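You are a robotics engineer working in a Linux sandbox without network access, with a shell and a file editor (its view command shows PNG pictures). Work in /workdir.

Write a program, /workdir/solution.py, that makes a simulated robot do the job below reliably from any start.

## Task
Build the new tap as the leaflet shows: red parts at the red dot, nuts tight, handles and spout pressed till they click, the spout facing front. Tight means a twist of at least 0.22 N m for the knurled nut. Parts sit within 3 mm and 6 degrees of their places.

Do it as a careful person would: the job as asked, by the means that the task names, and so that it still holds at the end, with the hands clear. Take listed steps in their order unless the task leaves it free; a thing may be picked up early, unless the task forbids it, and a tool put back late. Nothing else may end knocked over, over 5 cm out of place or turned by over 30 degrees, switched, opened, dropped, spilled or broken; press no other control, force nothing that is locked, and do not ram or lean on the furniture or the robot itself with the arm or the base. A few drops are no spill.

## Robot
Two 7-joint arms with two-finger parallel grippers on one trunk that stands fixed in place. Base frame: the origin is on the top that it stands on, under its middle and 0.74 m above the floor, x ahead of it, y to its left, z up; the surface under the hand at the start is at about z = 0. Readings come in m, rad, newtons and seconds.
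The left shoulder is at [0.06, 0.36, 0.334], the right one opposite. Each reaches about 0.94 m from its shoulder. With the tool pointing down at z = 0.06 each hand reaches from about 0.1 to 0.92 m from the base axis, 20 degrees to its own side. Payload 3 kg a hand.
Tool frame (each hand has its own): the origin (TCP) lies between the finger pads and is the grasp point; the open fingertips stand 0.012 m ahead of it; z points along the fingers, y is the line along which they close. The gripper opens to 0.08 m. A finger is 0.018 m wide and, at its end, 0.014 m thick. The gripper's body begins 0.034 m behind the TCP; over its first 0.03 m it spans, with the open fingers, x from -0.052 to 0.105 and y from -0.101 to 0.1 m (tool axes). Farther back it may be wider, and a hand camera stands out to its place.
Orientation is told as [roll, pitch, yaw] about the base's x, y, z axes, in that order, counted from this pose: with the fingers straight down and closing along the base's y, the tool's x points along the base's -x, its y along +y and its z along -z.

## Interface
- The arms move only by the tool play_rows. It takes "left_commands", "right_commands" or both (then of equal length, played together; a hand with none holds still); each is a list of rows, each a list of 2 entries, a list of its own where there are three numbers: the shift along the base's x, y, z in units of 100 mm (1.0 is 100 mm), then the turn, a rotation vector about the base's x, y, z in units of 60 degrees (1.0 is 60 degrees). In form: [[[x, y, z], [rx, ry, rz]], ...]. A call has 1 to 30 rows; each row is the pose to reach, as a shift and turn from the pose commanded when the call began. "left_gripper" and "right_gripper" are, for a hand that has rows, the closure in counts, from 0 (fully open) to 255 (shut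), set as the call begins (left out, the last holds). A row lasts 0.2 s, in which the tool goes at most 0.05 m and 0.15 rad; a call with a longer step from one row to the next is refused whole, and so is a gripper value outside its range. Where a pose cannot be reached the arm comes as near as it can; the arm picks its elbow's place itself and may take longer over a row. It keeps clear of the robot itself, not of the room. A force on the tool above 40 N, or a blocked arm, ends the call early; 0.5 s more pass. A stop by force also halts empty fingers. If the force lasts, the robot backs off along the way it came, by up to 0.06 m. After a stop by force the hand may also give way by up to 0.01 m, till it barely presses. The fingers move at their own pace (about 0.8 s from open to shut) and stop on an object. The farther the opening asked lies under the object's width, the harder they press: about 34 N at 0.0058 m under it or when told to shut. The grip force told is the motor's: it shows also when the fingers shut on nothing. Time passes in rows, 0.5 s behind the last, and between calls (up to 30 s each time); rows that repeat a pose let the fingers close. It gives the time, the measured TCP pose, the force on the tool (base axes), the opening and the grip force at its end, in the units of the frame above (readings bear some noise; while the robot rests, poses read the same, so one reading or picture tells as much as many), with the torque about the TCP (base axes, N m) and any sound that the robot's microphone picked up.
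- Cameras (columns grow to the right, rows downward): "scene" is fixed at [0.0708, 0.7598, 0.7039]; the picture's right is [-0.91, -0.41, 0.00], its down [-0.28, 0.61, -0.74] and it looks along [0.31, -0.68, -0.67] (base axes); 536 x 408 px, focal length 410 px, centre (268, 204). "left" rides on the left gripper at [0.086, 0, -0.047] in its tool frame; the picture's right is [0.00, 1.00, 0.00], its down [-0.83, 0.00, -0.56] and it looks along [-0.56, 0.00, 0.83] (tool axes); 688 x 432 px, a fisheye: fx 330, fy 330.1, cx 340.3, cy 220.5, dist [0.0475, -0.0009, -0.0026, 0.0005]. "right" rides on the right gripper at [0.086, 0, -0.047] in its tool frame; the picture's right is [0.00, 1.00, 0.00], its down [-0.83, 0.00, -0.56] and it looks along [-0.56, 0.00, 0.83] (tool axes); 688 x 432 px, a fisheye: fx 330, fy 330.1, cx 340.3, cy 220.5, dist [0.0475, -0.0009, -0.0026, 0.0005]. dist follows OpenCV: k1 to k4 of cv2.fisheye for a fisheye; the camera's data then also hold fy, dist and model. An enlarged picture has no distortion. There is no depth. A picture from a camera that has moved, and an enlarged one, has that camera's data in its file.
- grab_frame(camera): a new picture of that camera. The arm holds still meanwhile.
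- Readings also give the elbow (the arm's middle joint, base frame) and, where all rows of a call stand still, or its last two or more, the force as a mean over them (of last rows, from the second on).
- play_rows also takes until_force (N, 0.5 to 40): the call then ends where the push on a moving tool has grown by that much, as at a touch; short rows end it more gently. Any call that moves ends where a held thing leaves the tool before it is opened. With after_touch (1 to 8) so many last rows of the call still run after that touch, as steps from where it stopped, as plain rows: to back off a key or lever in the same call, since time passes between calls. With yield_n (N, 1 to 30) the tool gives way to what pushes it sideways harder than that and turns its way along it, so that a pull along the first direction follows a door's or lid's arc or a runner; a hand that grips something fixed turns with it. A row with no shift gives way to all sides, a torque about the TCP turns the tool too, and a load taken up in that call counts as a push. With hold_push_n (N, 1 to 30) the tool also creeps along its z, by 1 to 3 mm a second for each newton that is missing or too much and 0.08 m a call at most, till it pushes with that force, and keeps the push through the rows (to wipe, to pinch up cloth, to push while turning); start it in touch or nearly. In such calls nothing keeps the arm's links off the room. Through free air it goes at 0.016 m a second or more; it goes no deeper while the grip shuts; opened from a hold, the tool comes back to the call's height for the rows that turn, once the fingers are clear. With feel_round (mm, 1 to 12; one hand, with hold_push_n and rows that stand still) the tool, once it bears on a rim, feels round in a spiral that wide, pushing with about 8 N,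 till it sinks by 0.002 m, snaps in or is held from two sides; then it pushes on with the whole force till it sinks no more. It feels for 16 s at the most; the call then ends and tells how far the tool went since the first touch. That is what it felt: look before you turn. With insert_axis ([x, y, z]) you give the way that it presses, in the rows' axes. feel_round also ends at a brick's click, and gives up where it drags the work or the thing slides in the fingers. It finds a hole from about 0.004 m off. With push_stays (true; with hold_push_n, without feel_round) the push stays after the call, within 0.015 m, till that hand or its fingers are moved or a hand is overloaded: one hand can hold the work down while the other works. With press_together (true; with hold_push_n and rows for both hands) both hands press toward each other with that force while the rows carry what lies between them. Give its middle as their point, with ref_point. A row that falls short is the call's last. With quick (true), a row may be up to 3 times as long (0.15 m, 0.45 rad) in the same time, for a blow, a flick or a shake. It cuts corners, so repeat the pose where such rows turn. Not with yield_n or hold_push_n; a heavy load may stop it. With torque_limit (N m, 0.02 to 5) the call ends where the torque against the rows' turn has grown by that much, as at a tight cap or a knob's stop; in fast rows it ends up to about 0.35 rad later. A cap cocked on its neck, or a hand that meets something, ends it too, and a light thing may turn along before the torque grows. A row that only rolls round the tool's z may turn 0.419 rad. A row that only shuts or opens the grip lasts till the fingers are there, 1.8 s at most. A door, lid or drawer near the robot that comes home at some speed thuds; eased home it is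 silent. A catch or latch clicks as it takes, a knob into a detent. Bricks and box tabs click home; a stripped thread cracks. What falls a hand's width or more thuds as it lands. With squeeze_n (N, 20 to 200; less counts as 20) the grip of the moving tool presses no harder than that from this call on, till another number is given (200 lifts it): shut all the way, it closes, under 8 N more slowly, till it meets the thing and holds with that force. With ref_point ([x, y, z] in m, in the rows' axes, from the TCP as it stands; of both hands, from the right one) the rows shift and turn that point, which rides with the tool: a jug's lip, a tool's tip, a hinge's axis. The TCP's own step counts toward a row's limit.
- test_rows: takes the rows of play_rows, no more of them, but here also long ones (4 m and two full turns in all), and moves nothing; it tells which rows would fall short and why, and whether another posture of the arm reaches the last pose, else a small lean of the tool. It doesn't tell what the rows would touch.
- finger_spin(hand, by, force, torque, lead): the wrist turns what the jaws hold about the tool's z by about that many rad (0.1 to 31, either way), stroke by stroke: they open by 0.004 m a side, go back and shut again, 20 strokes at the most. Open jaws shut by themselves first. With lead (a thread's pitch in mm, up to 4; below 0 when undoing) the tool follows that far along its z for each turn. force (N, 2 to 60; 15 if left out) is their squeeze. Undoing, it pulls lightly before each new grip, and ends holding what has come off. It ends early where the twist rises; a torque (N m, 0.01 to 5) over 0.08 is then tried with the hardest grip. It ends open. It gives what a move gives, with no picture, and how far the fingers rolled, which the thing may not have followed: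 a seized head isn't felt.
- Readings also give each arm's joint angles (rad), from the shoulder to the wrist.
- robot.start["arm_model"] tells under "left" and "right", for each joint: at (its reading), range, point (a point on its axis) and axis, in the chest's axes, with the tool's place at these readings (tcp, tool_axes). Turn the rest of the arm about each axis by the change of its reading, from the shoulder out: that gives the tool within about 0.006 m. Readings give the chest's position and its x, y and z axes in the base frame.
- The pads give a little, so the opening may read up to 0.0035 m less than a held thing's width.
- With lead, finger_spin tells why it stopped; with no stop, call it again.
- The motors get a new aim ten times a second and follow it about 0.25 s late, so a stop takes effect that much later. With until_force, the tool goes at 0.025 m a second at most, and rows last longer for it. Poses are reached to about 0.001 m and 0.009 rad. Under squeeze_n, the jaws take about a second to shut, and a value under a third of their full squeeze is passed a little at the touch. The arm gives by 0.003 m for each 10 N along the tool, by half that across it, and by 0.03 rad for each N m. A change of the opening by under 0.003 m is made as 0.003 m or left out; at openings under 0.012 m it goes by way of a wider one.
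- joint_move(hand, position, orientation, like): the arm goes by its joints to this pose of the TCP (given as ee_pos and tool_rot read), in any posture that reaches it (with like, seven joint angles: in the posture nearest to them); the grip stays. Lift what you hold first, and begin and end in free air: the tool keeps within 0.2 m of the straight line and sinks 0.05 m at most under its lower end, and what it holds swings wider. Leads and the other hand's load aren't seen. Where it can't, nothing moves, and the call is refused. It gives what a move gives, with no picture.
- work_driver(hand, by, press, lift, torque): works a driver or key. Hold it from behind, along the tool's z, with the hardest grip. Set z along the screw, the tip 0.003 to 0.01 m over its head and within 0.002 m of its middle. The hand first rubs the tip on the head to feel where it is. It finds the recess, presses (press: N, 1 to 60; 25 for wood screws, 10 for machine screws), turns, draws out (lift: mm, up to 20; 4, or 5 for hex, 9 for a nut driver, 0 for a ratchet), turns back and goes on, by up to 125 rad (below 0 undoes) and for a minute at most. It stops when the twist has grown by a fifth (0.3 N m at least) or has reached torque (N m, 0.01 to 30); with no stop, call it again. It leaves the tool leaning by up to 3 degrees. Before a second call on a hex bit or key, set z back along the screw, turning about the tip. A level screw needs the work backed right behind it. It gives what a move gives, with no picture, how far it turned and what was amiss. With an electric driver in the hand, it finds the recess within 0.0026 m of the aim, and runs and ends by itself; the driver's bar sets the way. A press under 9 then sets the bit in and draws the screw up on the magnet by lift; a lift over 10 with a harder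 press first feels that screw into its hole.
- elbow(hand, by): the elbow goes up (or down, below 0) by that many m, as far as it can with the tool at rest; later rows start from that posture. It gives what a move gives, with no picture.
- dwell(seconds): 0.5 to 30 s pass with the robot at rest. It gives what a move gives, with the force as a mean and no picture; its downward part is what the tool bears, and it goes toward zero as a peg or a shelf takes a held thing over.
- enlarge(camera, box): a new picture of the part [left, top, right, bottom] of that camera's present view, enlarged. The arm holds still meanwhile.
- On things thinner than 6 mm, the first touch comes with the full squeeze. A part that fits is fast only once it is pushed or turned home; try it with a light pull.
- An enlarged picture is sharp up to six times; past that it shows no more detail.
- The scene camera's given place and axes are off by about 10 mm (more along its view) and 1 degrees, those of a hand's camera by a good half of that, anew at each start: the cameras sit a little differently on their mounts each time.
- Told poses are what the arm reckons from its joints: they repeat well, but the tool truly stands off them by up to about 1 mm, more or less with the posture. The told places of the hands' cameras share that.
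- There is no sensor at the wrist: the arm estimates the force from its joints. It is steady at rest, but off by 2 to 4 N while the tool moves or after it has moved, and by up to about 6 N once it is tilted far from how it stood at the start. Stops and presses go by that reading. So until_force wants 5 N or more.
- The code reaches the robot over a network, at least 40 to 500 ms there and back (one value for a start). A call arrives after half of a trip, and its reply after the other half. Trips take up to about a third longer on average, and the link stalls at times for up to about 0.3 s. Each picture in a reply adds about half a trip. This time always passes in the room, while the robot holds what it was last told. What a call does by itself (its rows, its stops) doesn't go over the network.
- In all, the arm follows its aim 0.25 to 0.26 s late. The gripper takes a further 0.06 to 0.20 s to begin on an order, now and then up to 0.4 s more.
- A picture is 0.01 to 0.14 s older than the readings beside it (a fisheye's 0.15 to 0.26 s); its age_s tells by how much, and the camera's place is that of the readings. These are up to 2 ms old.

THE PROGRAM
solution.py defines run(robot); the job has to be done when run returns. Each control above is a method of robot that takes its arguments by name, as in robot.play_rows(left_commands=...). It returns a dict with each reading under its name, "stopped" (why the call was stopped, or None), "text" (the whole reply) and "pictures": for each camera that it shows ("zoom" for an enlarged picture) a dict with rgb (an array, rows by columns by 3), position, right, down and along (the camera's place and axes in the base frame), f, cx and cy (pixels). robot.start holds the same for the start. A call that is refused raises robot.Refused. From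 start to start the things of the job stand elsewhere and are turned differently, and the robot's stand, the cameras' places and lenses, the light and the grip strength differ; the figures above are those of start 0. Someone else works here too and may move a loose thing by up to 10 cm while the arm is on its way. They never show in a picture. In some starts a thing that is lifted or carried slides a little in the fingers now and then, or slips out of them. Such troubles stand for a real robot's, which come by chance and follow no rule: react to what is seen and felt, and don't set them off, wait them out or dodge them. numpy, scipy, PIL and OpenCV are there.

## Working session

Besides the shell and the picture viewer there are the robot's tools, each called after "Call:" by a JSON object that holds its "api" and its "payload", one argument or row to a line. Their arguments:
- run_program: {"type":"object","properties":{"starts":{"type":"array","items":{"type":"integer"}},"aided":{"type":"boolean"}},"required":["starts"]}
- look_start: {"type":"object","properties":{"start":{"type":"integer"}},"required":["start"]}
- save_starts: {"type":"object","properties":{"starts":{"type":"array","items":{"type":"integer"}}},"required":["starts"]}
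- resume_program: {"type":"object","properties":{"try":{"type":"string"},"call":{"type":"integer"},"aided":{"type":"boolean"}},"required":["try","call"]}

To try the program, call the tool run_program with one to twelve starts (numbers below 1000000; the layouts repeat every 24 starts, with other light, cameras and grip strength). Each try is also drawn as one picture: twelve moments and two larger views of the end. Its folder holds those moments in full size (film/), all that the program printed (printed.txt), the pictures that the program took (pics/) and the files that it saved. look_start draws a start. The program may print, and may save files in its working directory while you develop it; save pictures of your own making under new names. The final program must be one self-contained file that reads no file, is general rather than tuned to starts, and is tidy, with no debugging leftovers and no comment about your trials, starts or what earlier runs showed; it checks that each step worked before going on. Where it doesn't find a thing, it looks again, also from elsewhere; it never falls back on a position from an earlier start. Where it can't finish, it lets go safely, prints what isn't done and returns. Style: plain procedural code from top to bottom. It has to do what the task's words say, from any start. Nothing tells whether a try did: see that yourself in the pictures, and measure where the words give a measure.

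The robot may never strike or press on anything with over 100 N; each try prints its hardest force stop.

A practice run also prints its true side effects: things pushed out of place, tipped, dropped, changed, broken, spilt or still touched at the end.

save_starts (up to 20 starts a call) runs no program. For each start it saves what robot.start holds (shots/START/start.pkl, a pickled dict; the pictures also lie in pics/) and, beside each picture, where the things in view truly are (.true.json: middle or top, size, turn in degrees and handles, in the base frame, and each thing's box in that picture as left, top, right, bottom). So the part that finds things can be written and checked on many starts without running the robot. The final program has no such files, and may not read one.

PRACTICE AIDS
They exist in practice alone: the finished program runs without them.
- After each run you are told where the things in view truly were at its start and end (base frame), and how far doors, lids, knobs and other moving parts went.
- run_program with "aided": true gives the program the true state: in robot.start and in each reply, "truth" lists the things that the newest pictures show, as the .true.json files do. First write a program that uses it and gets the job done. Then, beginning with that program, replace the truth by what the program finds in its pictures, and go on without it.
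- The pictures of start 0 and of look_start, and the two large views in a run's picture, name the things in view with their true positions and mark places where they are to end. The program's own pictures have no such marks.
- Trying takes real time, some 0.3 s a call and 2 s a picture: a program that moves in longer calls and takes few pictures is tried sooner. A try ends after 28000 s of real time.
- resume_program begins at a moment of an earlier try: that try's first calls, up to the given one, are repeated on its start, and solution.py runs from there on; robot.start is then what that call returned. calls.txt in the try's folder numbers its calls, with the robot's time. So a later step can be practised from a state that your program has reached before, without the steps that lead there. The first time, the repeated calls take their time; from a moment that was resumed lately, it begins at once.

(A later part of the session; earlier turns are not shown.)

```bash
cd /workdir && cat src/i_survey.py src/j_job.py
```

```text
# ---------------------------------------------------------------------------------------------
# Looking round
# ---------------------------------------------------------------------------------------------

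def carried_balls(w, hand):
    """The hand and what it holds, in the tool frame."""
    balls = hand_balls(opening(w, hand))
    held = [t for t in w["things"] if t["state"] == "held" and t["hand"] == hand]
    return np.concatenate([balls] + [placed(part_balls(t), *t["hold"]) for t in held])


def move_arm(robot, w, hand, goal):
    """Takes an arm to a posture, by another way if the first one fails. True if it got there."""
    for berth in (0.015, 0.03, 0.01, 0.02):
        way = find_way(w, hand, goal, room(w), carried_balls(w, hand), berth)
        log(w, "NOWAY", hand, np.round(joints(w, hand), 2), np.round(goal, 2), quiet=bool(way))
        if way and travel(robot, w, hand, way):
            return True
        if "held thing left" in w["reading"]["text"] and any(t["state"] == "held" for t in w["things"]):
            break
    return False


def park(robot, w, hand):
    return np.abs(joints(w, hand) - PARKED).max() < 0.3 or move_arm(robot, w, hand, PARKED)


def go_to(robot, w, hand, goal):
    w["working"] = hand
    return park(robot, w, OTHER[hand]) and move_arm(robot, w, hand, goal)


def view_from(robot, w, hands, poses, point, reach):
    """A picture of a point from the most comfortable of these tool poses, or None."""
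    options = [best_posture(w, hand, p, R, room(w), hand_balls(0.08), 0.012) + (hand,)
               for hand in hands for p, R in poses]
    q, _, hand = min(options, key=lambda option: option[1] + 0.5 * (option[2] != w["working"]))
    if q is None or not go_to(robot, w, hand, q):
        return None
    return photograph(robot, w, hand, point, reach)


def aimed_at(point, distance, yaw, lean):
    """The tool pose whose camera looks straight at a point."""
    R = tool_rotation(yaw, lean)
    return point - R @ (CAMERA_PLACE + distance * CAMERA_AXES[:, 2]), R


def overview(robot, w, hand, places):
    """Wide pictures of the table, one from high over each place."""
    R = tool_rotation(0.0, 0.4)
    views = [view_from(robot, w, [hand], [(at_height(place, 0.55) - R @ CAMERA_PLACE, R)], at_height(place, 0.0), 0.4)
             for place in places]
    return [view for view in views if view]


def calibrate_camera(robot, w, hand, views):
    """Looks at the dots from several sides and fits how the camera truly sits on its mount."""
    side = 1 if hand == "left" else -1
    between = w["dots"].mean(0)
    sightings = [s for view in views for s in sight_dots(view, w["dots"])]
    for yaw, lean in ((0, 0), (1.5, 0), (1.5, 0.9), (3, 0), (0, 0.9), (-1.5, 0.9), (-1.5, 0)):
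        poses = [aimed_at(between, 0.27 + extra, turn - side * yaw, lean + 2 * extra)
                 if lean else (between + (0.16 + extra) * UP, tool_rotation(turn - side * yaw, tilt))
                 for turn in (0, 0.3, -0.3) for extra, tilt in ((0.0, 0.0), (0.04, 0.35), (0.04, -0.2))]
        for first in (0, 1, 2):
            view = view_from(robot, w, [hand], poses[first::3], between, 0.1)
            if view:
                sightings += sight_dots(view, w["dots"])
                break
    if len(sightings) < 8:
        return False
    w["mounts"][hand], dots, misfit = calibrate(sightings, w["dots"])
    log(w, "calibrated", hand, len(sightings), np.round(dots[:, :2].ravel() * 1000, 1), round(misfit * 1000, 2))
    w["dots"] = dots if hand == HANDS[0] else (w["dots"] + dots) / 2
    for view in views:
        remount(view, w["mounts"][hand])
    return misfit < 0.0015


def rest_in_block(w):
    """Puts the rod and the spout that are still in the block where the block now is."""
    for thing in w["things"]:
        if thing.get("in_block"):
            foot, axes = seat_of(w, thing["kind"], "block")
            thing.update(spout_in(w["block"]) if thing["kind"] == "spout" else {"foot": foot, "axes": axes}, state="loose")


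def take_stock(w, views):
    """Finds what is still missing in these pictures. True once nothing is."""
    w["leaflet"] = w["leaflet"] or find_leaflet(w, views)
    if w["block"] is None:
        w["block"] = find_block(w, views)
        if w["block"] is not None:
            rest_in_block(w)
    missing = [t for t in w["things"] if t["state"] == "missing" and not t.get("in_block")]
    if missing:
        find_parts(w, views, missing)
    return w["leaflet"] is not None and all(t["state"] != "missing" for t in w["things"])


def survey(robot, w):
    """Finds the dots, calibrates both cameras and finds the things. True if the job can begin."""
    views = []
    for hand, side in zip(HANDS, (1, -1)):
        own = overview(robot, w, hand, [(0.3, side * y) for y in (-0.12, 0.42, 0.16)])
        for place in ((0.3, 0.0), (0.4, 0.25), (0.4, -0.25), (0.3, -0.35)):
            w["dots"] = find_dots(own) if w["dots"] is None else w["dots"]
            if w["dots"] is None:
                own += overview(robot, w, hand, [place])
        if w["dots"] is None or not calibrate_camera(robot, w, hand, own):
            return False
        views += own
    if not take_stock(w, views):
        for hand, side in (("right", -1), ("left", 1)):
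            views += overview(robot, w, hand, [(0.2, side * 0.1), (0.42, side * 0.2), (0.42, side * 0.5)])
        take_stock(w, views)
    w["surveyed"] = w["leaflet"] is not None and w["block"] is not None
    log(w, "survey", errors(w))
    return w["surveyed"]


def search(robot, w, thing):
    """Looks for a missing thing: from two sides where it was last, then over the whole table."""
    last_block = w["block"]
    if thing.get("in_block"):
        w["block"] = None
    centre = at_height(middle(thing) if "foot" in thing else w["dots"].mean(0), 0.0)
    views = []
    for leans in ((0.6, 0.45, 0.75), (0.15, 0.3, 0.95)):
        poses = [aimed_at(centre, distance, yaw, lean) for yaw in YAWS[::2] + w["dice"].uniform(0, 0.5)
                 for lean, distance in zip(leans, (0.36, 0.39, 0.42))]
        views += filter(None, [view_from(robot, w, HANDS, poses, centre, 0.2)])
    if views:
        take_stock(w, views)
    for hand, side in zip(HANDS, (1, -1)):
        if thing["state"] == "missing":
            views += overview(robot, w, hand, [(0.22, side * 0.05), (0.3, side * 0.45), (0.42, side * 0.2)])
            take_stock(w, views)
    w["block"] = w["block"] or last_block
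    if thing["state"] == "missing" and thing["kind"] in ("rod", "spout"):
        thing["in_block"] = not thing["in_block"]


# ---------------------------------------------------------------------------------------------
# Handling
# ---------------------------------------------------------------------------------------------

def close_view(robot, w, hand, thing, reach):
    """A picture of a thing, with whatever stands in front of it masked out."""
    view = photograph(robot, w, hand, middle(thing), reach)
    if thing.get("in_block") or thing["state"] != "loose":
        return mask_out(view, [])
    points = placed(part_balls(thing), thing["foot"], thing["axes"])[:, None]
    sight = (points + (np.append(view["eye"], 0) - points) * np.linspace(0.02, 1, 40)[:, None]).reshape(-1, 4)
    sight[:, 3] = 0
    others = room(w, [thing])[3:] + mast() + [s for h in HANDS for s in pedestal(w["arms"][h])]
    return mask_out(view, [s for s in others if clearance(sight, [s]) < -0.001])


def fit_sway(view, thing, frame, sway):
    """Tilts and turns a rod or spout about the middle of the hole in which it stands."""
    pivot = thing["foot"] + 0.011 * thing["axes"][:, 2]
    seen = fit([view], thing, [0, 0, 0, *sway], [0.01] * 6, 0.0007, frame, pivot)
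    return fit([view], seen, [0, 0, 0, *(0.01 * np.sign(sway))], [0.0025] * 6, 0.0003, frame, pivot)


def look_closely(robot, w, hand, thing):
    """Measures a loose thing from just above it. False if it is no longer there."""
    reach = 0.11 if thing["kind"] == "spout" else 0.055
    if thing.get("in_block"):
        view = mask_out(photograph(robot, w, hand, middle(w["block"]), 0.11), [])
        block = fit_on_table([view], w["block"], 0.01, 0.05)
        log(w, "block", round(block["score"], 2), errors(w, block), view=view, thing=block)
        if block["score"] < 0.25:
            return False
        w["block"] = block
        rest_in_block(w)
        view = close_view(robot, w, hand, thing, reach)
        seen = fit_sway(view, thing, block["axes"], [0.07, 0.07, 0] if thing["kind"] == "rod" else [0.03, 0, 0.25])
        thing["in_block"] = seen["score"] > 0.2
    elif thing["tumbled"]:
        view = close_view(robot, w, hand, thing, reach)
        seen = fit_at_rest([view], thing, at_height(middle(thing), sole(thing)), 0.009, SHAPES[thing["kind"]]["rests"])
        seen = fit_on_table([view], seen, 0.001, 0.03 * is_lying(seen), (0.0004, 0.0002))
    else:
        view = close_view(robot, w, hand, thing, reach)
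        seen = fit_on_table([view], thing, 0.012)
    log(w, "close", round(seen["score"], 2), errors(w, seen), view=view, thing=seen)
    if seen["score"] <= 0.2:
        return False
    thing.update(seen)
    return True


def holds(w, thing):
    return abs(opening(w, thing["hand"]) - measure(thing, "width")) < 0.0045


def held_pose(w, thing):
    """The held thing where the tool now has it."""
    p, R = tool_pose(w, thing["hand"])
    return dict(thing, foot=p + R @ thing["hold"][0], axes=R @ thing["hold"][1])


def let_go(robot, w, hand):
    set_fingers(robot, w, hand, max(opening(w, hand) + 0.01, 0.02))
    shift(robot, w, hand, np.clip(0.3 - w["aim"][hand][0][2], 0, HOVER) * UP)


def lose(robot, w, thing):
    """Gives a held thing up as missing and gets the hand clear."""
    thing.update(held_pose(w, thing), state="missing")
    log(w, "LOST", opening(w, thing["hand"]), errors(w, thing))
    w["refuted"] = []
    let_go(robot, w, thing["hand"])


def pick_up(robot, w, thing, plan):
    """Takes a loose thing and lifts it. True if the hand then holds it."""
    hand, planned = plan["hand"], dict(thing)
    if not go_to(robot, w, hand, plan["hover"]):
        w["failed"].append((hand, plan["p"], plan["R"]))
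        return False
    set_fingers(robot, w, hand, measure(thing, "width") + 0.016)
    if not look_closely(robot, w, hand, thing):
        w["failed"].append((hand, plan["p"], plan["R"]))
        w["refuted"].append((thing["kind"], middle(thing)))
        thing["state"] = "missing"
        return False
    turn = thing["axes"] @ planned["axes"].T
    p = thing["foot"] + turn @ (plan["p"] - planned["foot"])
    R = about(2, np.arctan2(turn[1, 0], turn[0, 0])) @ plan["R"]
    if np.linalg.norm(p - plan["p"]) > 0.007 or np.abs(turn - np.eye(3)).max() > 0.25:
        log(w, "replan")
        return False
    if not (glide(robot, w, hand, p + 0.045 * UP, R) and glide(robot, w, hand, p, step=0.005, until_force=7)):
        log(w, "descent failed", np.round((tool_pose(w, hand)[0] - p) * 1000), text=True)
        w["failed"].append((hand, plan["p"], plan["R"]))
        glide(robot, w, hand, p + HOVER * UP, R)
        return False
    set_fingers(robot, w, hand, 0.0)
    thing.update(state="held", hand=hand, hold=hold_of(thing, *tool_pose(w, hand)))
    log(w, "gripped", opening(w, hand), w["reading"][hand + "_gripper_force"], inhand=thing)
    if holds(w, thing) and (not thing.get("in_block") or draw_from_block(robot, w, thing)):
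        shift(robot, w, hand, HOVER * UP)
        log(w, "lifted", opening(w, hand), inhand=thing)
        if holds(w, thing):
            return True
    lose(robot, w, thing)
    return False


def draw_from_block(robot, w, thing):
    """Sets the rod or the spout upright in its hole and draws it out. True if the block stayed behind."""
    hand, now = thing["hand"], held_pose(w, thing)
    pivot = now["foot"] + 0.011 * now["axes"][:, 2]
    p, R = tool_for(thing["hold"], pivot - 0.011 * UP, turn_onto(now["axes"][:, 2], UP) @ now["axes"])
    for rock in (0.0, 0.02, -0.02):
        tilt = Rotation.from_rotvec(rock * w["block"]["axes"][:, 1]).as_matrix()
        glide(robot, w, hand, pivot + tilt @ (p - pivot), tilt @ R, step=0.003)
        shift(robot, w, hand, 0.03 * UP, step=0.004, until_force=8)
        if not holds(w, thing):
            return False
        view = mask_out(photograph(robot, w, hand, middle(w["block"]), 0.11), thing_solids(held_pose(w, thing)))
        block = fit_on_table([view], w["block"], 0.004, 0.03)
        log(w, "drawn", round(block["score"], 2), errors(w, block), view=view, thing=block, inhand=thing)
        if block["score"] > 0.25 and held_pose(w, thing)["foot"][2] > 2 * BLOCK_HALF[2]:
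            thing["in_block"] = False
            return True
        glide(robot, w, hand, p, step=0.004, until_force=8)
    return False


def height_left(w, thing, socket):
    return held_pose(w, thing)["foot"][2] - seat_of(w, thing["kind"], socket)[0][2]


def lower_in(robot, w, thing, socket):
    """Lowers a held part to its seat, feeling for the hole where it lands on a rim."""
    hand = thing["hand"]
    for spiral in (0, 3, 5):
        if spiral:
            play(robot, w, hand, [w["aim"][hand]] * 5, hold_push_n=10, feel_round=spiral, insert_axis=[0, 0, -1])
            w["aim"][hand] = tool_pose(w, hand)
            log(w, "felt", round(height_left(w, thing, socket) * 1000, 1), inhand=thing)
        if holds(w, thing) and height_left(w, thing, socket) > 0.001:
            shift(robot, w, hand, -(height_left(w, thing, socket) + 0.003) * UP, step=0.003, until_force=6)
            log(w, "lowered", round(height_left(w, thing, socket) * 1000, 1), inhand=thing)
        if not holds(w, thing) or height_left(w, thing, socket) < 0.0025:
            return holds(w, thing)
    return False


def press_home(robot, w, thing, socket):
    """Presses a held handle or spout down, harder each time, till it clicks."""
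    for force in (15, 23, 31):
        if not w["clicked"] and holds(w, thing) and height_left(w, thing, socket) > -0.006:
            shift(robot, w, thing["hand"], -0.0004 * force * UP, step=0.0008, until_force=force)
            shift(robot, w, thing["hand"], (tool_pose(w, thing["hand"])[0] - w["aim"][thing["hand"]][0]) * UP)
            log(w, "pressed", force, "snap" * w["clicked"], round(height_left(w, thing, socket) * 1000, 1), inhand=thing, force=thing["hand"])
    return w["clicked"]


def put_back(robot, w, thing):
    """Stands the rod or the spout in the block again. True if it is there."""
    hand = thing["hand"]
    plan = plan_fitting(w, hand, thing, thing["hold"], "block")
    if not (plan and go_to(robot, w, hand, plan["hover"]) and holds(w, thing)):
        return False
    glide(robot, w, hand, plan["p"] + 0.03 * UP, step=0.01)
    if not lower_in(robot, w, thing, "block"):
        shift(robot, w, hand, HOVER * UP)
        return False
    thing["in_block"] = True
    rest_in_block(w)
    let_go(robot, w, hand)
    return True


def set_down(robot, w, thing, socket):
    """Puts a held part down on a free spot of the table, or back in the block."""
    hand = thing["hand"]
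    if thing["kind"] in ("rod", "spout") and holds(w, thing) and put_back(robot, w, thing):
        return
    for onward in (socket, socket, None):
        plan = holds(w, thing) and plan_setting_down(w, hand, thing, thing["hold"], onward)
        if plan and go_to(robot, w, hand, plan["hover"]) and holds(w, thing):
            glide(robot, w, hand, plan["p"] + 0.012 * UP, step=0.01, until_force=6)
            glide(robot, w, hand, plan["p"] - 0.002 * UP, step=0.002, until_force=5)
            if holds(w, thing) and sole(held_pose(w, thing)) < 0.006:
                thing.update(foot=plan["foot"], axes=plan["axes"], state="loose", tumbled=is_lying(plan))
                let_go(robot, w, hand)
                log(w, "set down", errors(w, thing))
                return
            shift(robot, w, hand, HOVER * UP)
        if plan:
            w["failed"].append((hand, plan["p"], plan["R"]))
    if holds(w, thing):
        shift(robot, w, hand, -sole(held_pose(w, thing)) * UP, step=0.005, until_force=5)
    lose(robot, w, thing)


def tap_shift(w, view, socket):
    """How far off the arm's reckoning has the tap in this posture, by the nearest dot in view."""
    order = (1, 0) if socket == "blue" else (0, 1)
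    for i in order:
        for dot in dots_near(view, ("red", "blue")[i], w["dots"][i], 0.015, 0.0002):
            return dot - w["dots"][i]
    return np.zeros(3)


def put_in(robot, w, thing, socket):
    """Carries a held part to the tap and fits it. True if it then sits in its place."""
    hand = thing["hand"]
    plan = plan_fitting(w, hand, thing, thing["hold"], socket)
    if not (plan and go_to(robot, w, hand, plan["hover"]) and holds(w, thing)):
        return False
    foot, axes = seat_of(w, thing["kind"], socket)
    view = photograph(robot, w, hand, foot + 0.04 * UP, 0.12)
    correction = tap_shift(w, view, socket)
    log(w, "over", np.round(correction * 1000, 1), view=view, thing=held_pose(w, thing), inhand=thing)
    glide(robot, w, hand, plan["p"] + correction + (measure(thing, "entry") + 0.006 - foot[2]) * UP, step=0.005)
    log(w, "aligned", inhand=thing)
    w["clicked"] = False
    seated = lower_in(robot, w, thing, socket)
    if seated and thing["kind"] in ("handle", "spout"):
        seated = press_home(robot, w, thing, socket)
    if not seated:
        glide(robot, w, hand, plan["p"] + plan["rise"] * UP, step=0.005, until_force=12)
        return False
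    thing.update(state="fitted", socket=socket, foot=foot, axes=axes)
    let_go(robot, w, hand)
    view = close_view(robot, w, hand, thing, 0.11 if thing["kind"] == "spout" else 0.06)
    seen = dict(thing, foot=foot + tap_shift(w, view, socket))
    if thing["kind"] in ("rod", "spout"):
        seen = fit_sway(view, seen, axes, [0.07, 0.07, 0] if thing["kind"] == "rod" else [0.02, 0, 0.25])
    else:
        seen = fit([view], seen, [0, 0, 0.02, 0, 0, 0], [0.0004] * 6, 0.0007)
    log(w, "FITTED", thing["kind"], round(seen["score"], 2), round((seen["foot"][2] - foot[2]) * 1000, 1), errors(w, thing), view=view, thing=seen)
    return True


def fit_part(robot, w, kind, socket):
    """Fetches and fits one part, looking for it anew whenever it isn't where it was."""
    searches = 0
    for _ in range(16):
        spare = [t for t in w["things"] if t["kind"] == kind and t["colour"] in (None, socket) and t["state"] != "fitted"]
        thing = min(spare, key=lambda t: t["state"] != "loose")
        if thing["state"] == "missing":
            searches += 1
            if searches > 5:
                break
            log(w, "search")
            search(robot, w, thing)
            continue
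        plan = plan_pick(w, thing, socket)
        log(w, "PLAN", kind, socket, plan and (plan["hand"], round(float(plan["cost"]), 1), plan.get("move_first"), round(float(np.arcsin(plan["R"][2, 0])), 1)))
        if plan is None:
            thing["state"] = "missing"
        elif pick_up(robot, w, thing, plan):
            if not plan.get("move_first") and put_in(robot, w, thing, socket):
                return True
            set_down(robot, w, thing, socket)
    return False


def tighten(robot, w, socket):
    """Turns a nut down stroke by stroke, till it has stopped the hand three times in a row."""
    plan = plan_tightening(w, socket)
    if plan is None or not go_to(robot, w, plan["hand"], plan["hover"]):
        return False
    hand, R = plan["hand"], plan["R"]
    set_fingers(robot, w, hand, 0.044)
    p = plan["p"] + tap_shift(w, photograph(robot, w, hand, plan["p"] - 0.03 * UP, 0.1), socket)
    glide(robot, w, hand, p, step=0.005, until_force=7)
    stops = []
    while len(stops) < 26 and sum(stops[-3:]) < 3:
        level = p - min(0.0003 * len(stops), 0.0035) * UP
        glide(robot, w, hand, level, about(2, STROKE) @ R)
        set_fingers(robot, w, hand, 0.0)
        stops.append(not glide(robot, w, hand, level - 0.0004 * UP, about(2, -STROKE) @ R, torque_limit=0.32))
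        log(w, "stroke", len(stops), round(Rotation.from_matrix(tool_pose(w, hand)[1] @ R.T).as_rotvec()[2], 2), opening(w, hand), nut=socket, quiet=not any(stops[-3:]))
        set_fingers(robot, w, hand, 0.044)
    shift(robot, w, hand, HOVER * UP)
    for thing in w["things"]:
        if thing["kind"] == "nut" and thing.get("socket") == socket:
            thing["foot"] = at_height(thing["foot"], 0.078)
    return sum(stops[-3:]) == 3


# ---------------------------------------------------------------------------------------------
# The job
# ---------------------------------------------------------------------------------------------

STEPS = [(kind, side) for kind in ("valve", "nut", "shroud", "handle") for side in ("red", "blue")]
STEPS += [("rod", "rod"), ("spout", "spout")]


def new_world(start):
    things = [{"kind": kind, "colour": colour, "state": "missing"} for kind, colour in ROUND_PARTS]
    things += [{"kind": kind, "colour": None, "state": "missing", "in_block": True} for kind in ("rod", "spout")]
    w = {"reading": start, "arms": read_arm_models(start), "lenses": start["pictures"], "white": {},
         "mounts": {hand: np.zeros(6) for hand in HANDS}, "dots": None, "block": None, "leaflet": None,
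         "things": things, "surveyed": False, "working": HANDS[0], "failed": [], "clicked": False,
         "refuted": [], "dice": np.random.default_rng(0)}
    w["aim"] = {hand: tool_pose(w, hand) for hand in HANDS}
    return w


def run(robot):
    w = new_world(robot.start)
    left_to_do = list(STEPS)
    if survey(robot, w):
        for kind, socket in STEPS:
            if not fit_part(robot, w, kind, socket) or (kind == "nut" and not tighten(robot, w, socket)):
                break
            left_to_do.pop(0)
    for hand in HANDS:
        park(robot, w, hand)
    print("Not done: " + ", ".join(map(" ".join, left_to_do)) if left_to_do else "The tap is built.")
```

```bash
cd /workdir && cat src/e_view.py src/g_see.py
```

```text
# ---------------------------------------------------------------------------------------------
# Pictures and the calibration of the hand cameras on the two dots
# ---------------------------------------------------------------------------------------------

CAMERA_PLACE = np.array([0.086, 0.0, -0.047])
CAMERA_AXES = np.array([[0.0, -0.827, -0.5622], [1.0, 0.0, 0.0], [0.0, -0.5622, 0.827]])
STAND_TOP = 0.05
DOT_RADIUS = 0.008
DOT_SPACING = 0.1016


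def photograph(robot, w, hand, point, reach):
    """An enlarged picture that shows at least `reach` around a point."""
    p, R = tool_pose(w, hand)
    lens = w["lenses"][hand]
    ray = (R @ CAMERA_AXES).T @ (point - p - R @ CAMERA_PLACE)
    middle = [lens["cx"], lens["cy"]] + lens["f"] * unit(ray[:2]) * np.arccos(unit(ray)[2])
    half = np.clip(lens["f"] * np.arctan(reach / np.linalg.norm(ray)), 40, 200)
    middle = np.clip(middle, half, np.array(lens["rgb"].shape[1::-1]) - half)
    box = np.concatenate([middle - half, middle + half]).astype(int).tolist()
    picture = robot.enlarge(camera=hand, box=box)["pictures"]["zoom"]
    rgb = picture["rgb"].astype(np.float32)
    white = w["white"].setdefault(hand, table_tint(rgb))
    view = {"hand": hand, "rgb": rgb / white, "tool": (p, R), "opening": opening(w, hand),
            "lens": np.array([[picture["f"], 0, picture["cx"]], [0, picture["f"], picture["cy"]], [0, 0, 1]]),
            "told": (np.array(picture["position"]), np.array([picture[k] for k in ("right", "down", "along")]).T)}
    return remount(view, w["mounts"][hand])


def table_tint(rgb):
    """The colour of the grey table, which fills most of a picture from above, at a brightness of 100."""
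    return np.median((rgb / (rgb.mean(2, keepdims=True) + 1))[::4, ::4], (0, 1)) * np.median(rgb) / 100


def remount(view, mount):
    """Sets the camera's true place and axes from the told ones and the mount's error."""
    eye, axes = view["told"]
    view["eye"], view["axes"] = eye + axes @ mount[:3], axes @ Rotation.from_rotvec(mount[3:]).as_matrix()
    return view


def project(view, points):
    ahead = (points - view["eye"]) @ view["axes"] @ view["lens"].T
    return ahead[..., :2] / np.maximum(ahead[..., 2:], 1e-3)


def top_view(view, image, corner, z, shape, pixel):
    """The image as it falls on a level plane: columns run along x and rows along y from a corner."""
    plane = np.array([[pixel, 0, 0], [0, pixel, 0], at_height(corner, z) - view["eye"]]).T
    return cv2.warpPerspective(image, view["lens"] @ view["axes"].T @ plane, shape,
                               flags=cv2.INTER_LINEAR | cv2.WARP_INVERSE_MAP)


def ramp(value, low, high):
    return np.clip((value - low) / (high - low), 0, 1)


def colour_map(rgb, colour):
    """How much each pixel has of a colour, from 0 to 1."""
    r, g, b = np.moveaxis(rgb / (rgb.sum(-1, keepdims=True) + 15), -1, 0)
    if colour == "red":
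        return ramp(r - g - 1.5 * np.maximum(g - b, 0), 0.03, 0.17)
    if colour == "blue":
        return ramp(b - r, 0.04, 0.16)
    return ramp(g - b, 0.035, 0.09)


def dots_near(view, colour, centre, reach, pixel):
    """Whole dots of a colour on the stand's top, within reach of a point."""
    corner, size = centre[:2] - reach, int(2 * reach / pixel)
    flat = top_view(view, view["rgb"], corner, STAND_TOP, (size, size), pixel)
    tone = flat[..., 0] - 2 * flat[..., 1] if colour == "red" else flat[..., 2] - flat[..., 0]
    count, labels, stats, middles = cv2.connectedComponentsWithStats((colour_map(flat, colour) > 0.5).astype(np.uint8))
    angles = np.arange(48) * np.pi / 24
    circle = np.stack([np.cos(angles), np.sin(angles)], 1)
    radii = np.linspace(0.7, 1.3, 25) * DOT_RADIUS / pixel
    found = []
    for i in range(1, count):
        if 0.7 < stats[i, 4] / (np.pi * (DOT_RADIUS / pixel) ** 2) < 1.3:
            spokes = sample(tone, middles[i] + circle[:, None] * radii[:, None])
            inside, outside = spokes[:, :3].mean(), spokes[:, -3:].mean(1, keepdims=True)
            rim = radii[0] + ((spokes - outside) / (inside - outside + 1e-6)).mean(1) * (radii[-1] - radii[0])
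            offset = 2 * (circle * rim[:, None]).mean(0)
            wood = sample(colour_map(flat, "brass"), middles[i] + circle * radii[-1]).mean()
            if np.std(rim - circle @ offset) * pixel < 0.0004 and wood > 0.3:
                found.append(at_height(corner + (middles[i] + offset) * pixel, STAND_TOP))
    return found


def sample(image, pixels):
    """Image values at an array of (column, row); 0 outside."""
    flat = pixels.reshape(-1, 1, 2).astype(np.float32)
    values = [cv2.remap(image, flat[i:i + 30000], None, cv2.INTER_LINEAR) for i in range(0, len(flat), 30000)]
    return np.concatenate(values).reshape(pixels.shape[:-1] + image.shape[2:])


def find_dots(views):
    """The red and the blue dot, from the first picture that shows such a pair."""
    for view in views:
        reds, blues = (dots_near(view, c, view["eye"], 0.4, 0.0007) for c in ("red", "blue"))
        for red in reds:
            for blue in blues:
                if abs(np.linalg.norm(red - blue) - DOT_SPACING) < 0.007:
                    return np.array([red, blue])
    return None


def sight_dots(view, dots):
    """(view, which dot, pixel) for each dot that the picture shows whole."""
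    return [(view, i, project(view, found)) for i, colour in enumerate(("red", "blue"))
            for found in dots_near(view, colour, dots[i], 0.04, 0.0002)[:1]]


def calibrate(sightings, dots):
    """Fits a camera's mount and the dots to the sightings. Gives mount, dots and the misfit."""
    def misfit(x):
        places = [at_height(x[6:8], STAND_TOP), at_height(x[8:10], STAND_TOP)]
        errors = [(project(remount(view, x[:6]), places[i]) - pixel)
                  * np.linalg.norm(places[i] - view["eye"]) / view["lens"][0, 0] for view, i, pixel in sightings]
        return np.concatenate(errors + [x[:3] * 0.03, x[3:6] * 0.01]) * 1000

    fit = least_squares(misfit, np.concatenate([np.zeros(6), dots[:, :2].ravel()]), loss="soft_l1", f_scale=0.5)
    x = fit.x
    return x[:6], np.array([at_height(x[6:8], STAND_TOP), at_height(x[8:], STAND_TOP)]), np.std(fit.fun) / 1000


# ---------------------------------------------------------------------------------------------
# Finding things: known outlines and colours are laid over the pictures
# ---------------------------------------------------------------------------------------------

MAP_CORNER, MAP_PIXEL, MAP_SHAPE = np.array([-0.1, -0.95]), 0.003, (300, 634)


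def map_points():
    columns, rows = np.meshgrid(np.arange(MAP_SHAPE[0]), np.arange(MAP_SHAPE[1]))
    return np.dstack([MAP_CORNER[0] + columns * MAP_PIXEL, MAP_CORNER[1] + rows * MAP_PIXEL, 0.0 * rows])


def finger_solids(view):
    p, R = view["tool"]
    pad = view["opening"] / 2
    return [solid(p + R @ [0, side * (pad + out), z], half, 0, R) for side in (-1, 1)
            for out, z, half in ((0.007, 0.003, [0.0105, 0.009, 0.0105]), (0.015, -0.021, [0.0115, 0.013, 0.016]))]


def mask_out(view, solids):
    """Marks where the fingers and these solids cover the picture."""
    free = np.ones(view["rgb"].shape[:2], np.uint8)
    angles = (np.arange(16) + 0.5) * np.pi / 8
    around = np.stack([np.cos(angles), np.sin(angles), 0 * angles], 1)
    for s in solids + finger_solids(view):
        rim = np.sign(around) * s[3:6] + around * s[6]
        corners = s[:3] + np.concatenate([rim + z * s[5] * UP for z in (-1, -0.3, 0.3, 1)]) @ s[7:].reshape(3, 3).T
        corners = corners[(corners - view["eye"]) @ view["axes"][:, 2] > 0.03]
        if len(corners) > 2:
            cv2.fillConvexPoly(free, cv2.convexHull(project(view, corners).astype(np.int32)), 0)
    view["free"] = cv2.erode(free, np.ones((3, 3), np.uint8)).astype(np.float32)
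    return view


def layer(view, name):
    """A colour map of the picture, made once."""
    if name not in view:
        if name == "plain":
            view[name] = 1 - np.max([layer(view, colour) for colour in ("red", "blue", "brass")], 0)
        else:
            view[name] = colour_map(view["rgb"], name)
    return view[name]


def edge_field(view, blur):
    """Edges as vectors at twice their angle, of about unit length on any clear edge."""
    blur = round(max(blur, 1.0) * 2) / 2
    if ("edges", blur) not in view:
        smooth = cv2.GaussianBlur(np.log(view["rgb"] + 25), (0, 0), blur)
        grey = smooth.mean(2, keepdims=True)
        smooth = grey + 2 * (smooth - grey)
        gx, gy = (cv2.Sobel(smooth, cv2.CV_32F, *d) * blur / 8 for d in ((1, 0), (0, 1)))
        xx, xy, yy = (gx * gx).mean(2), (gx * gy).mean(2), (gy * gy).mean(2)
        strength = np.sqrt(xx + yy) + 1e-6
        nearby = cv2.dilate(strength, np.ones((int(1.5 * blur) * 2 + 1,) * 2, np.uint8))
        view["edges", blur] = np.dstack([xx - yy, 2 * xy]) / (strength * (nearby + 0.025))[..., None]
    return view["edges", blur]


def mosaic(views, images, z):
    """The mean of the images over the table, where they fall on a level plane."""
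    total, weight = 0.0, 0.0
    for view, image in zip(views, images):
        total += top_view(view, cv2.blur(image * view["free"], (3, 3)), MAP_CORNER, z, MAP_SHAPE, MAP_PIXEL)
        weight += top_view(view, view["free"], MAP_CORNER, z, MAP_SHAPE, MAP_PIXEL)
    return total / np.maximum(weight, 1.0)


def segment(a, b, spacing=0.003):
    """Points along a straight edge, each with its direction."""
    a, b = np.asarray(a, float), np.asarray(b, float)
    count = max(int(np.linalg.norm(b - a) / spacing), 1)
    points = a + np.outer((np.arange(count) + 0.5) / count, b - a)
    return np.hstack([points, np.tile(unit(b - a), (count, 1))])


def circle(height, radius, spacing=0.0015):
    angles = np.linspace(0, 2 * np.pi, int(2 * np.pi * radius / spacing) + 4, endpoint=False)
    c, s = np.cos(angles), np.sin(angles)
    return np.stack([radius * c, radius * s, 0 * c + height, -s, c, 0 * c], 1)


def round_looks(thing, eye):
    """Edges and painted points of a round part in its own frame, as seen from an eye there."""
    shape, outline = SHAPES[thing["kind"]], profile(thing)

    def unhidden(edges, directions):
        steps = np.outer(directions, np.geomspace(0.0005, 0.08, 30)).ravel()
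        ray = edges[:, None, :3] + unit(eye - edges[:, :3])[:, None] * steps[:, None]
        inside = np.hypot(ray[..., 0], ray[..., 1]) < np.interp(ray[..., 2], *outline.T, left=0, right=0) - 0.00005
        return edges[~inside.any(1)]

    rims = [circle(z, r) for z, r in outline]
    distance = np.hypot(*eye[:2])
    for (z0, r0), (z1, r1) in zip(outline, outline[1:]):
        if z1 - z0 > 0.005 and distance > 1.5 * r0:
            for side in (-1, 1):
                x, y, _ = about(2, side * np.arccos(r0 / distance)) @ at_height(eye, 0) / distance
                rims.append(segment([r0 * x, r0 * y, z0], [r1 * x, r1 * y, z1],
                                    0.0015 / max(distance / np.linalg.norm(eye), 0.1)))
    edges = [unhidden(np.concatenate(rims), [-1, 1])]
    edges += [unhidden(circle(z / 1000, r / 1000, 0.001), [1]) for z, r in shape["marks"]]
    paint = [(unhidden(circle(z / 1000, r / 1000, 0.004), [1])[:, :3], thing["colour"] if c == "own" else c)
             for z, r, c in shape["paint"]]
    return np.concatenate(edges), paint


def spout_looks(thing, eye):
    """The tube's outline; of a lying spout also the spigot and the collar."""
    line = spout_line(30)[29 if is_lying(thing) else 8:]
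    along = unit(np.gradient(line, axis=0))
    aside = unit(np.cross(along, eye - line)) * TUBE_RADIUS
    edges, paint = round_looks(thing, eye) if is_lying(thing) else (np.zeros((0, 6)), [])
    edges = edges[edges[:, 2] < ARCH_BEGIN][::2]
    return np.concatenate([edges] + [np.hstack([line + side * aside, along]) for side in (-1, 1)]), paint


def block_looks():
    x, y, z = BLOCK_HALF * [1, 1, 2]
    corners = np.array([[x, y, z], [-x, y, z], [-x, -y, z], [x, -y, z]])
    edges = [segment(a, b) for a, b in zip(corners, np.roll(corners, 1, 0))]
    return np.concatenate(edges + [circle(z, 0.003, 0.001) + [ROD_HOLE, 0, 0, 0, 0, 0]]), []


def looks(thing, view):
    eye = (view["eye"] - thing["foot"]) @ thing["axes"]
    if thing["kind"] == "block":
        return block_looks()
    return (spout_looks if thing["kind"] == "spout" else round_looks)(thing, eye)


def likeness(view, thing, feet, axes, blur):
    """How well the picture shows the thing at each of these poses, and how much of it is in view."""
    edges, paint = looks(thing, view)
    turned = np.swapaxes(axes, -1, -2)
    points = feet[:, None] + edges[:, :3] @ turned
    pixels = project(view, points)
    tangent = unit(project(view, points + 0.001 * edges[:, 3:] @ turned) - pixels)
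    field = sample(edge_field(view, blur * view["lens"][0, 0] / np.linalg.norm(thing["foot"] - view["eye"])), pixels)
    free = sample(view["free"], pixels)
    agree = field[..., 0] * (tangent[..., 1] ** 2 - tangent[..., 0] ** 2) - 2 * field[..., 1] * tangent.prod(-1)
    score = (agree * free).sum(1) / (free.sum(1) + 0.1 * len(edges))
    for colour in {colour for _, colour in paint}:
        pixels = project(view, feet[:, None] + np.concatenate([p for p, c in paint if c == colour]) @ turned)
        if pixels.size:
            shown = sample(view["free"], pixels)
            share = ((sample(layer(view, colour), pixels) * shown).sum(1) + 0.5) / (shown.sum(1) + 1)
            score *= ramp(share, 0.05, 0.7)
    return score, free.mean(1)


def fit(views, thing, ranges, steps, blur, frame=np.eye(3), pivot=None):
    """The thing at the best pose of a grid of shifts (3) and turns (3) in a frame, with its score."""
    lines = [np.arange(-round(r / s), round(r / s) + 1) * s if r else [0.0] for r, s in zip(ranges, steps)]
    grid = np.stack(np.meshgrid(*lines, indexing="ij"), -1).reshape(-1, 6)
    pivot = thing["foot"] if pivot is None else pivot
    turns = Rotation.from_rotvec(grid[:, 3:] @ frame.T).as_matrix()
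    feet, axes = pivot + turns @ (thing["foot"] - pivot) + grid[:, :3] @ frame.T, turns @ thing["axes"]
    total, weight, most = np.zeros((3, len(grid)))
    for view in views:
        pixel = project(view, thing["foot"]) / view["rgb"].shape[1::-1]
        if (np.abs(pixel - 0.5) < 0.9).all():
            score, shown = likeness(view, thing, feet, axes, blur)
            total, weight, most = total + score * shown, weight + shown, np.maximum(most, shown)
    scores = total / (weight + 1e-6) * ramp(most, 0.1, 0.5)
    best = scores.argmax()
    return dict(thing, foot=feet[best], axes=axes[best], score=scores[best])


def fit_on_table(views, thing, reach, turn=0.0, steps=(0.002, 0.0006, 0.0002)):
    """Shifts a thing over the table, and turns it if asked, in ever finer steps."""
    lever = {"block": 0.08, "spout": 0.07, "rod": 0.04}.get(thing["kind"], 0.025)
    for step in steps:
        thing = fit(views, thing, [reach, reach, 0, 0, 0, turn], [step] * 3 + [step / lever] * 3, 0.7 * step,
                    pivot=middle(thing))
        reach, turn = step * 1.2, turn and step * 1.2 / lever
    return thing


def fit_at_rest(views, thing, spot, reach, tilts):
    """The part in the likeliest of its rest poses within reach of a spot."""
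    step, guesses = 0.006 if thing["kind"] == "spout" else 0.003, []
    for tilt in np.radians(tilts):
        if abs(np.sin(tilt)) < 0.5:
            guesses.append(fit_on_table(views, resting(thing, spot, tilt, [0.0])[0], reach, steps=(0.002, 0.0007)))
        else:
            rough = [fit_on_table(views, pose, reach, 0.2, (step,)) for pose in resting(thing, spot, tilt, np.arange(14) * np.pi / 7)]
            guesses += [fit_on_table(views, pose, step, 0.12, (0.0015, 0.0007))
                        for pose in sorted(rough, key=lambda pose: -pose["score"])[:4]]
    return max(guesses, key=lambda guess: guess["score"])


def best_rectangle(image, half, angles, allowed):
    """Centre, turn and contrast of the rectangle that stands out most in a map of the table."""
    offsets = np.arange(-80, 81) * MAP_PIXEL
    x, y = np.meshgrid(offsets, offsets)
    best = (None, 0.0, 0.0)
    for angle in angles:
        c, s = np.cos(angle), np.sin(angle)
        beyond = np.maximum(np.abs(c * x + s * y) - half[0], np.abs(c * y - s * x) - half[1])
        inside, border = beyond < 0, (beyond >= 0) & (beyond < 0.015)
        contrast = cv2.filter2D(image, -1, inside / inside.sum() - border / border.sum()) * allowed
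        if contrast.max() > best[2]:
            best = (map_points().reshape(-1, 3)[contrast.argmax()], angle, contrast.max())
    return best


def find_leaflet(w, views):
    """The lower edge of the leaflet: the strip of pale, warm paper that lies nearest."""
    paper = []
    for view in views:
        rgb = cv2.blur(mask_out(view, stand_solids(w["dots"]))["rgb"], (5, 5))
        warmth = (rgb[..., 0] - rgb[..., 2]) / (rgb.sum(2) + 15)
        pale = ramp(warmth, 0.005, 0.015) * ramp(warmth, 0.12, 0.08) * ramp(rgb.mean(2), 70, 100)
        paper.append(cv2.morphologyEx(pale, cv2.MORPH_CLOSE, np.ones((9, 9), np.uint8)))
    local = (map_points() - w["dots"].mean(0)) @ tap_axes(w["dots"])
    allowed = (local[..., 0] > 0.13) & (local[..., 0] < 0.37) & (np.abs(local[..., 1]) < 0.45)
    away = tap_axes(w["dots"])[:, 0]
    centre, angle, contrast = best_rectangle(mosaic(views, paper, 0.0), (0.02, LEAFLET_WIDTH / 2),
                                             np.arctan2(away[1], away[0]) + np.linspace(-0.35, 0.35, 29), allowed)
    if contrast < 0.1:
        return None
    return {"foot": centre - about(2, angle) @ [0.02, 0, 0], "axes": about(2, angle)}


def find_block(w, views):
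    """The parts block; its x axis points from the rod's hole to the spout's."""
    for view in views:
        mask_out(view, stand_solids(w["dots"]))
    wood = mosaic(views, [layer(view, "brass") for view in views], 2 * BLOCK_HALF[2])
    centre, angle, contrast = best_rectangle(wood, BLOCK_HALF, np.arange(0, np.pi, 0.07),
                                             on_table(w, map_points(), 0.06))
    if contrast < 0.45:
        return None
    block = fit_on_table(views, {"kind": "block", "foot": centre, "axes": about(2, angle)}, 0.01, 0.075)
    both = [dict(block, axes=block["axes"] @ about(2, turn)) for turn in (0, np.pi)]
    return max(both, key=lambda b: fit_on_table(views, spout_in(b), 0.004)["score"])


def spout_in(block):
    """The spout as it rests in the block, sagging toward its nozzle."""
    return {"kind": "spout", "colour": None, "foot": block["foot"] + block["axes"] @ [SPOUT_HOLE, 0, HOLE_FLOOR],
            "axes": block["axes"] @ about(1, 0.07)}


def busy_spots(w, views):
    """Places on the open table where the pictures show more than the table."""
    busy = [np.linalg.norm(edge_field(view, 0.0014 * view["lens"][0, 0] / view["eye"][2]), axis=2) for view in views]
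    images = [ramp(b, 0.35, 0.7) + 0.3 * (1 - layer(view, "plain")) for view, b in zip(views, busy)]
    level = cv2.GaussianBlur(mosaic(views, images, 0.02), (0, 0), 0.012 / MAP_PIXEL)
    points = map_points()
    peaks = (level == cv2.dilate(level, np.ones((9, 9), np.uint8))) & (level > 0.06) & on_table(w, points, 0.01)
    return points[peaks][np.argsort(-level[peaks])][:30]


def part_balls(thing):
    """Balls that outline a part in its own frame."""
    if thing["kind"] == "spout":
        points = spout_line()
        return np.hstack([points, np.full((len(points), 1), 0.01)])
    rings = [circle(z, max(r - 0.002, 0), 0.02)[:, :3] for z, r in profile(thing)] + [[[0, 0, 0.002]]]
    points = np.concatenate(rings)
    return np.hstack([points, np.full((len(points), 1), 0.002)])


def may_be(views, kind, colour, spot):
    """Whether the pictures show the part's telling colour near a spot."""
    telling = colour or {"nut": "brass"}.get(kind)
    if telling is None:
        return True
    offsets = np.array(ball_grid(*[np.arange(-0.03, 0.031, 0.003)] * 2, [0.025], 0))[:, :3]
    return any(sample(layer(view, telling) * view["free"], project(view, spot + offsets)).sum() > 2 for view in views)


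def find_parts(w, views, wanted):
    """Puts each wanted part at its likeliest place; at first they all stand upright."""
    known = [t for t in w["things"] if t["state"] in ("loose", "fitted")]
    solids = furniture(w) + mast() + [s for hand in HANDS for s in pedestal(w["arms"][hand])]
    solids += [s for t in known for s in thing_solids(t)]
    for view in views:
        mask_out(view, solids)
    guesses = []
    for spot in busy_spots(w, views):
        for kind, colour in {(t["kind"], t["colour"]) for t in wanted}:
            if may_be(views, kind, colour, spot):
                guesses.append(fit_at_rest(views, {"kind": kind, "colour": colour}, spot,
                                           {"rod": 0.036, "spout": 0.06}.get(kind, 0.022),
                                           SHAPES[kind]["rests"] if w["surveyed"] else [0]))
    for guess in sorted(guesses, key=lambda g: -g["score"] + 0.05 * (g["kind"] == "shroud")):
        thing = next((t for t in wanted if (t["kind"], t["colour"]) == (guess["kind"], guess["colour"])
                      and t["state"] == "missing"), None)
        least = 0.12 + 0.08 * (guess["kind"] == "shroud") + 0.08 * is_lying(guess)
        refuted = any(kind == guess["kind"] and np.linalg.norm(middle(guess) - place) < 0.015 for kind, place in w["refuted"])
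        log(w, "guess", guess["kind"], round(guess["score"], 2), errors(w, guess), quiet=not w["surveyed"] or guess["score"] < 0.12)
        if thing and guess["score"] > least and not refuted and clearance(np.append(middle(guess), 0)[None], solids) > 0.002:
            thing.update(guess, state="loose", tumbled=w["surveyed"])
            solids += thing_solids(thing)
```

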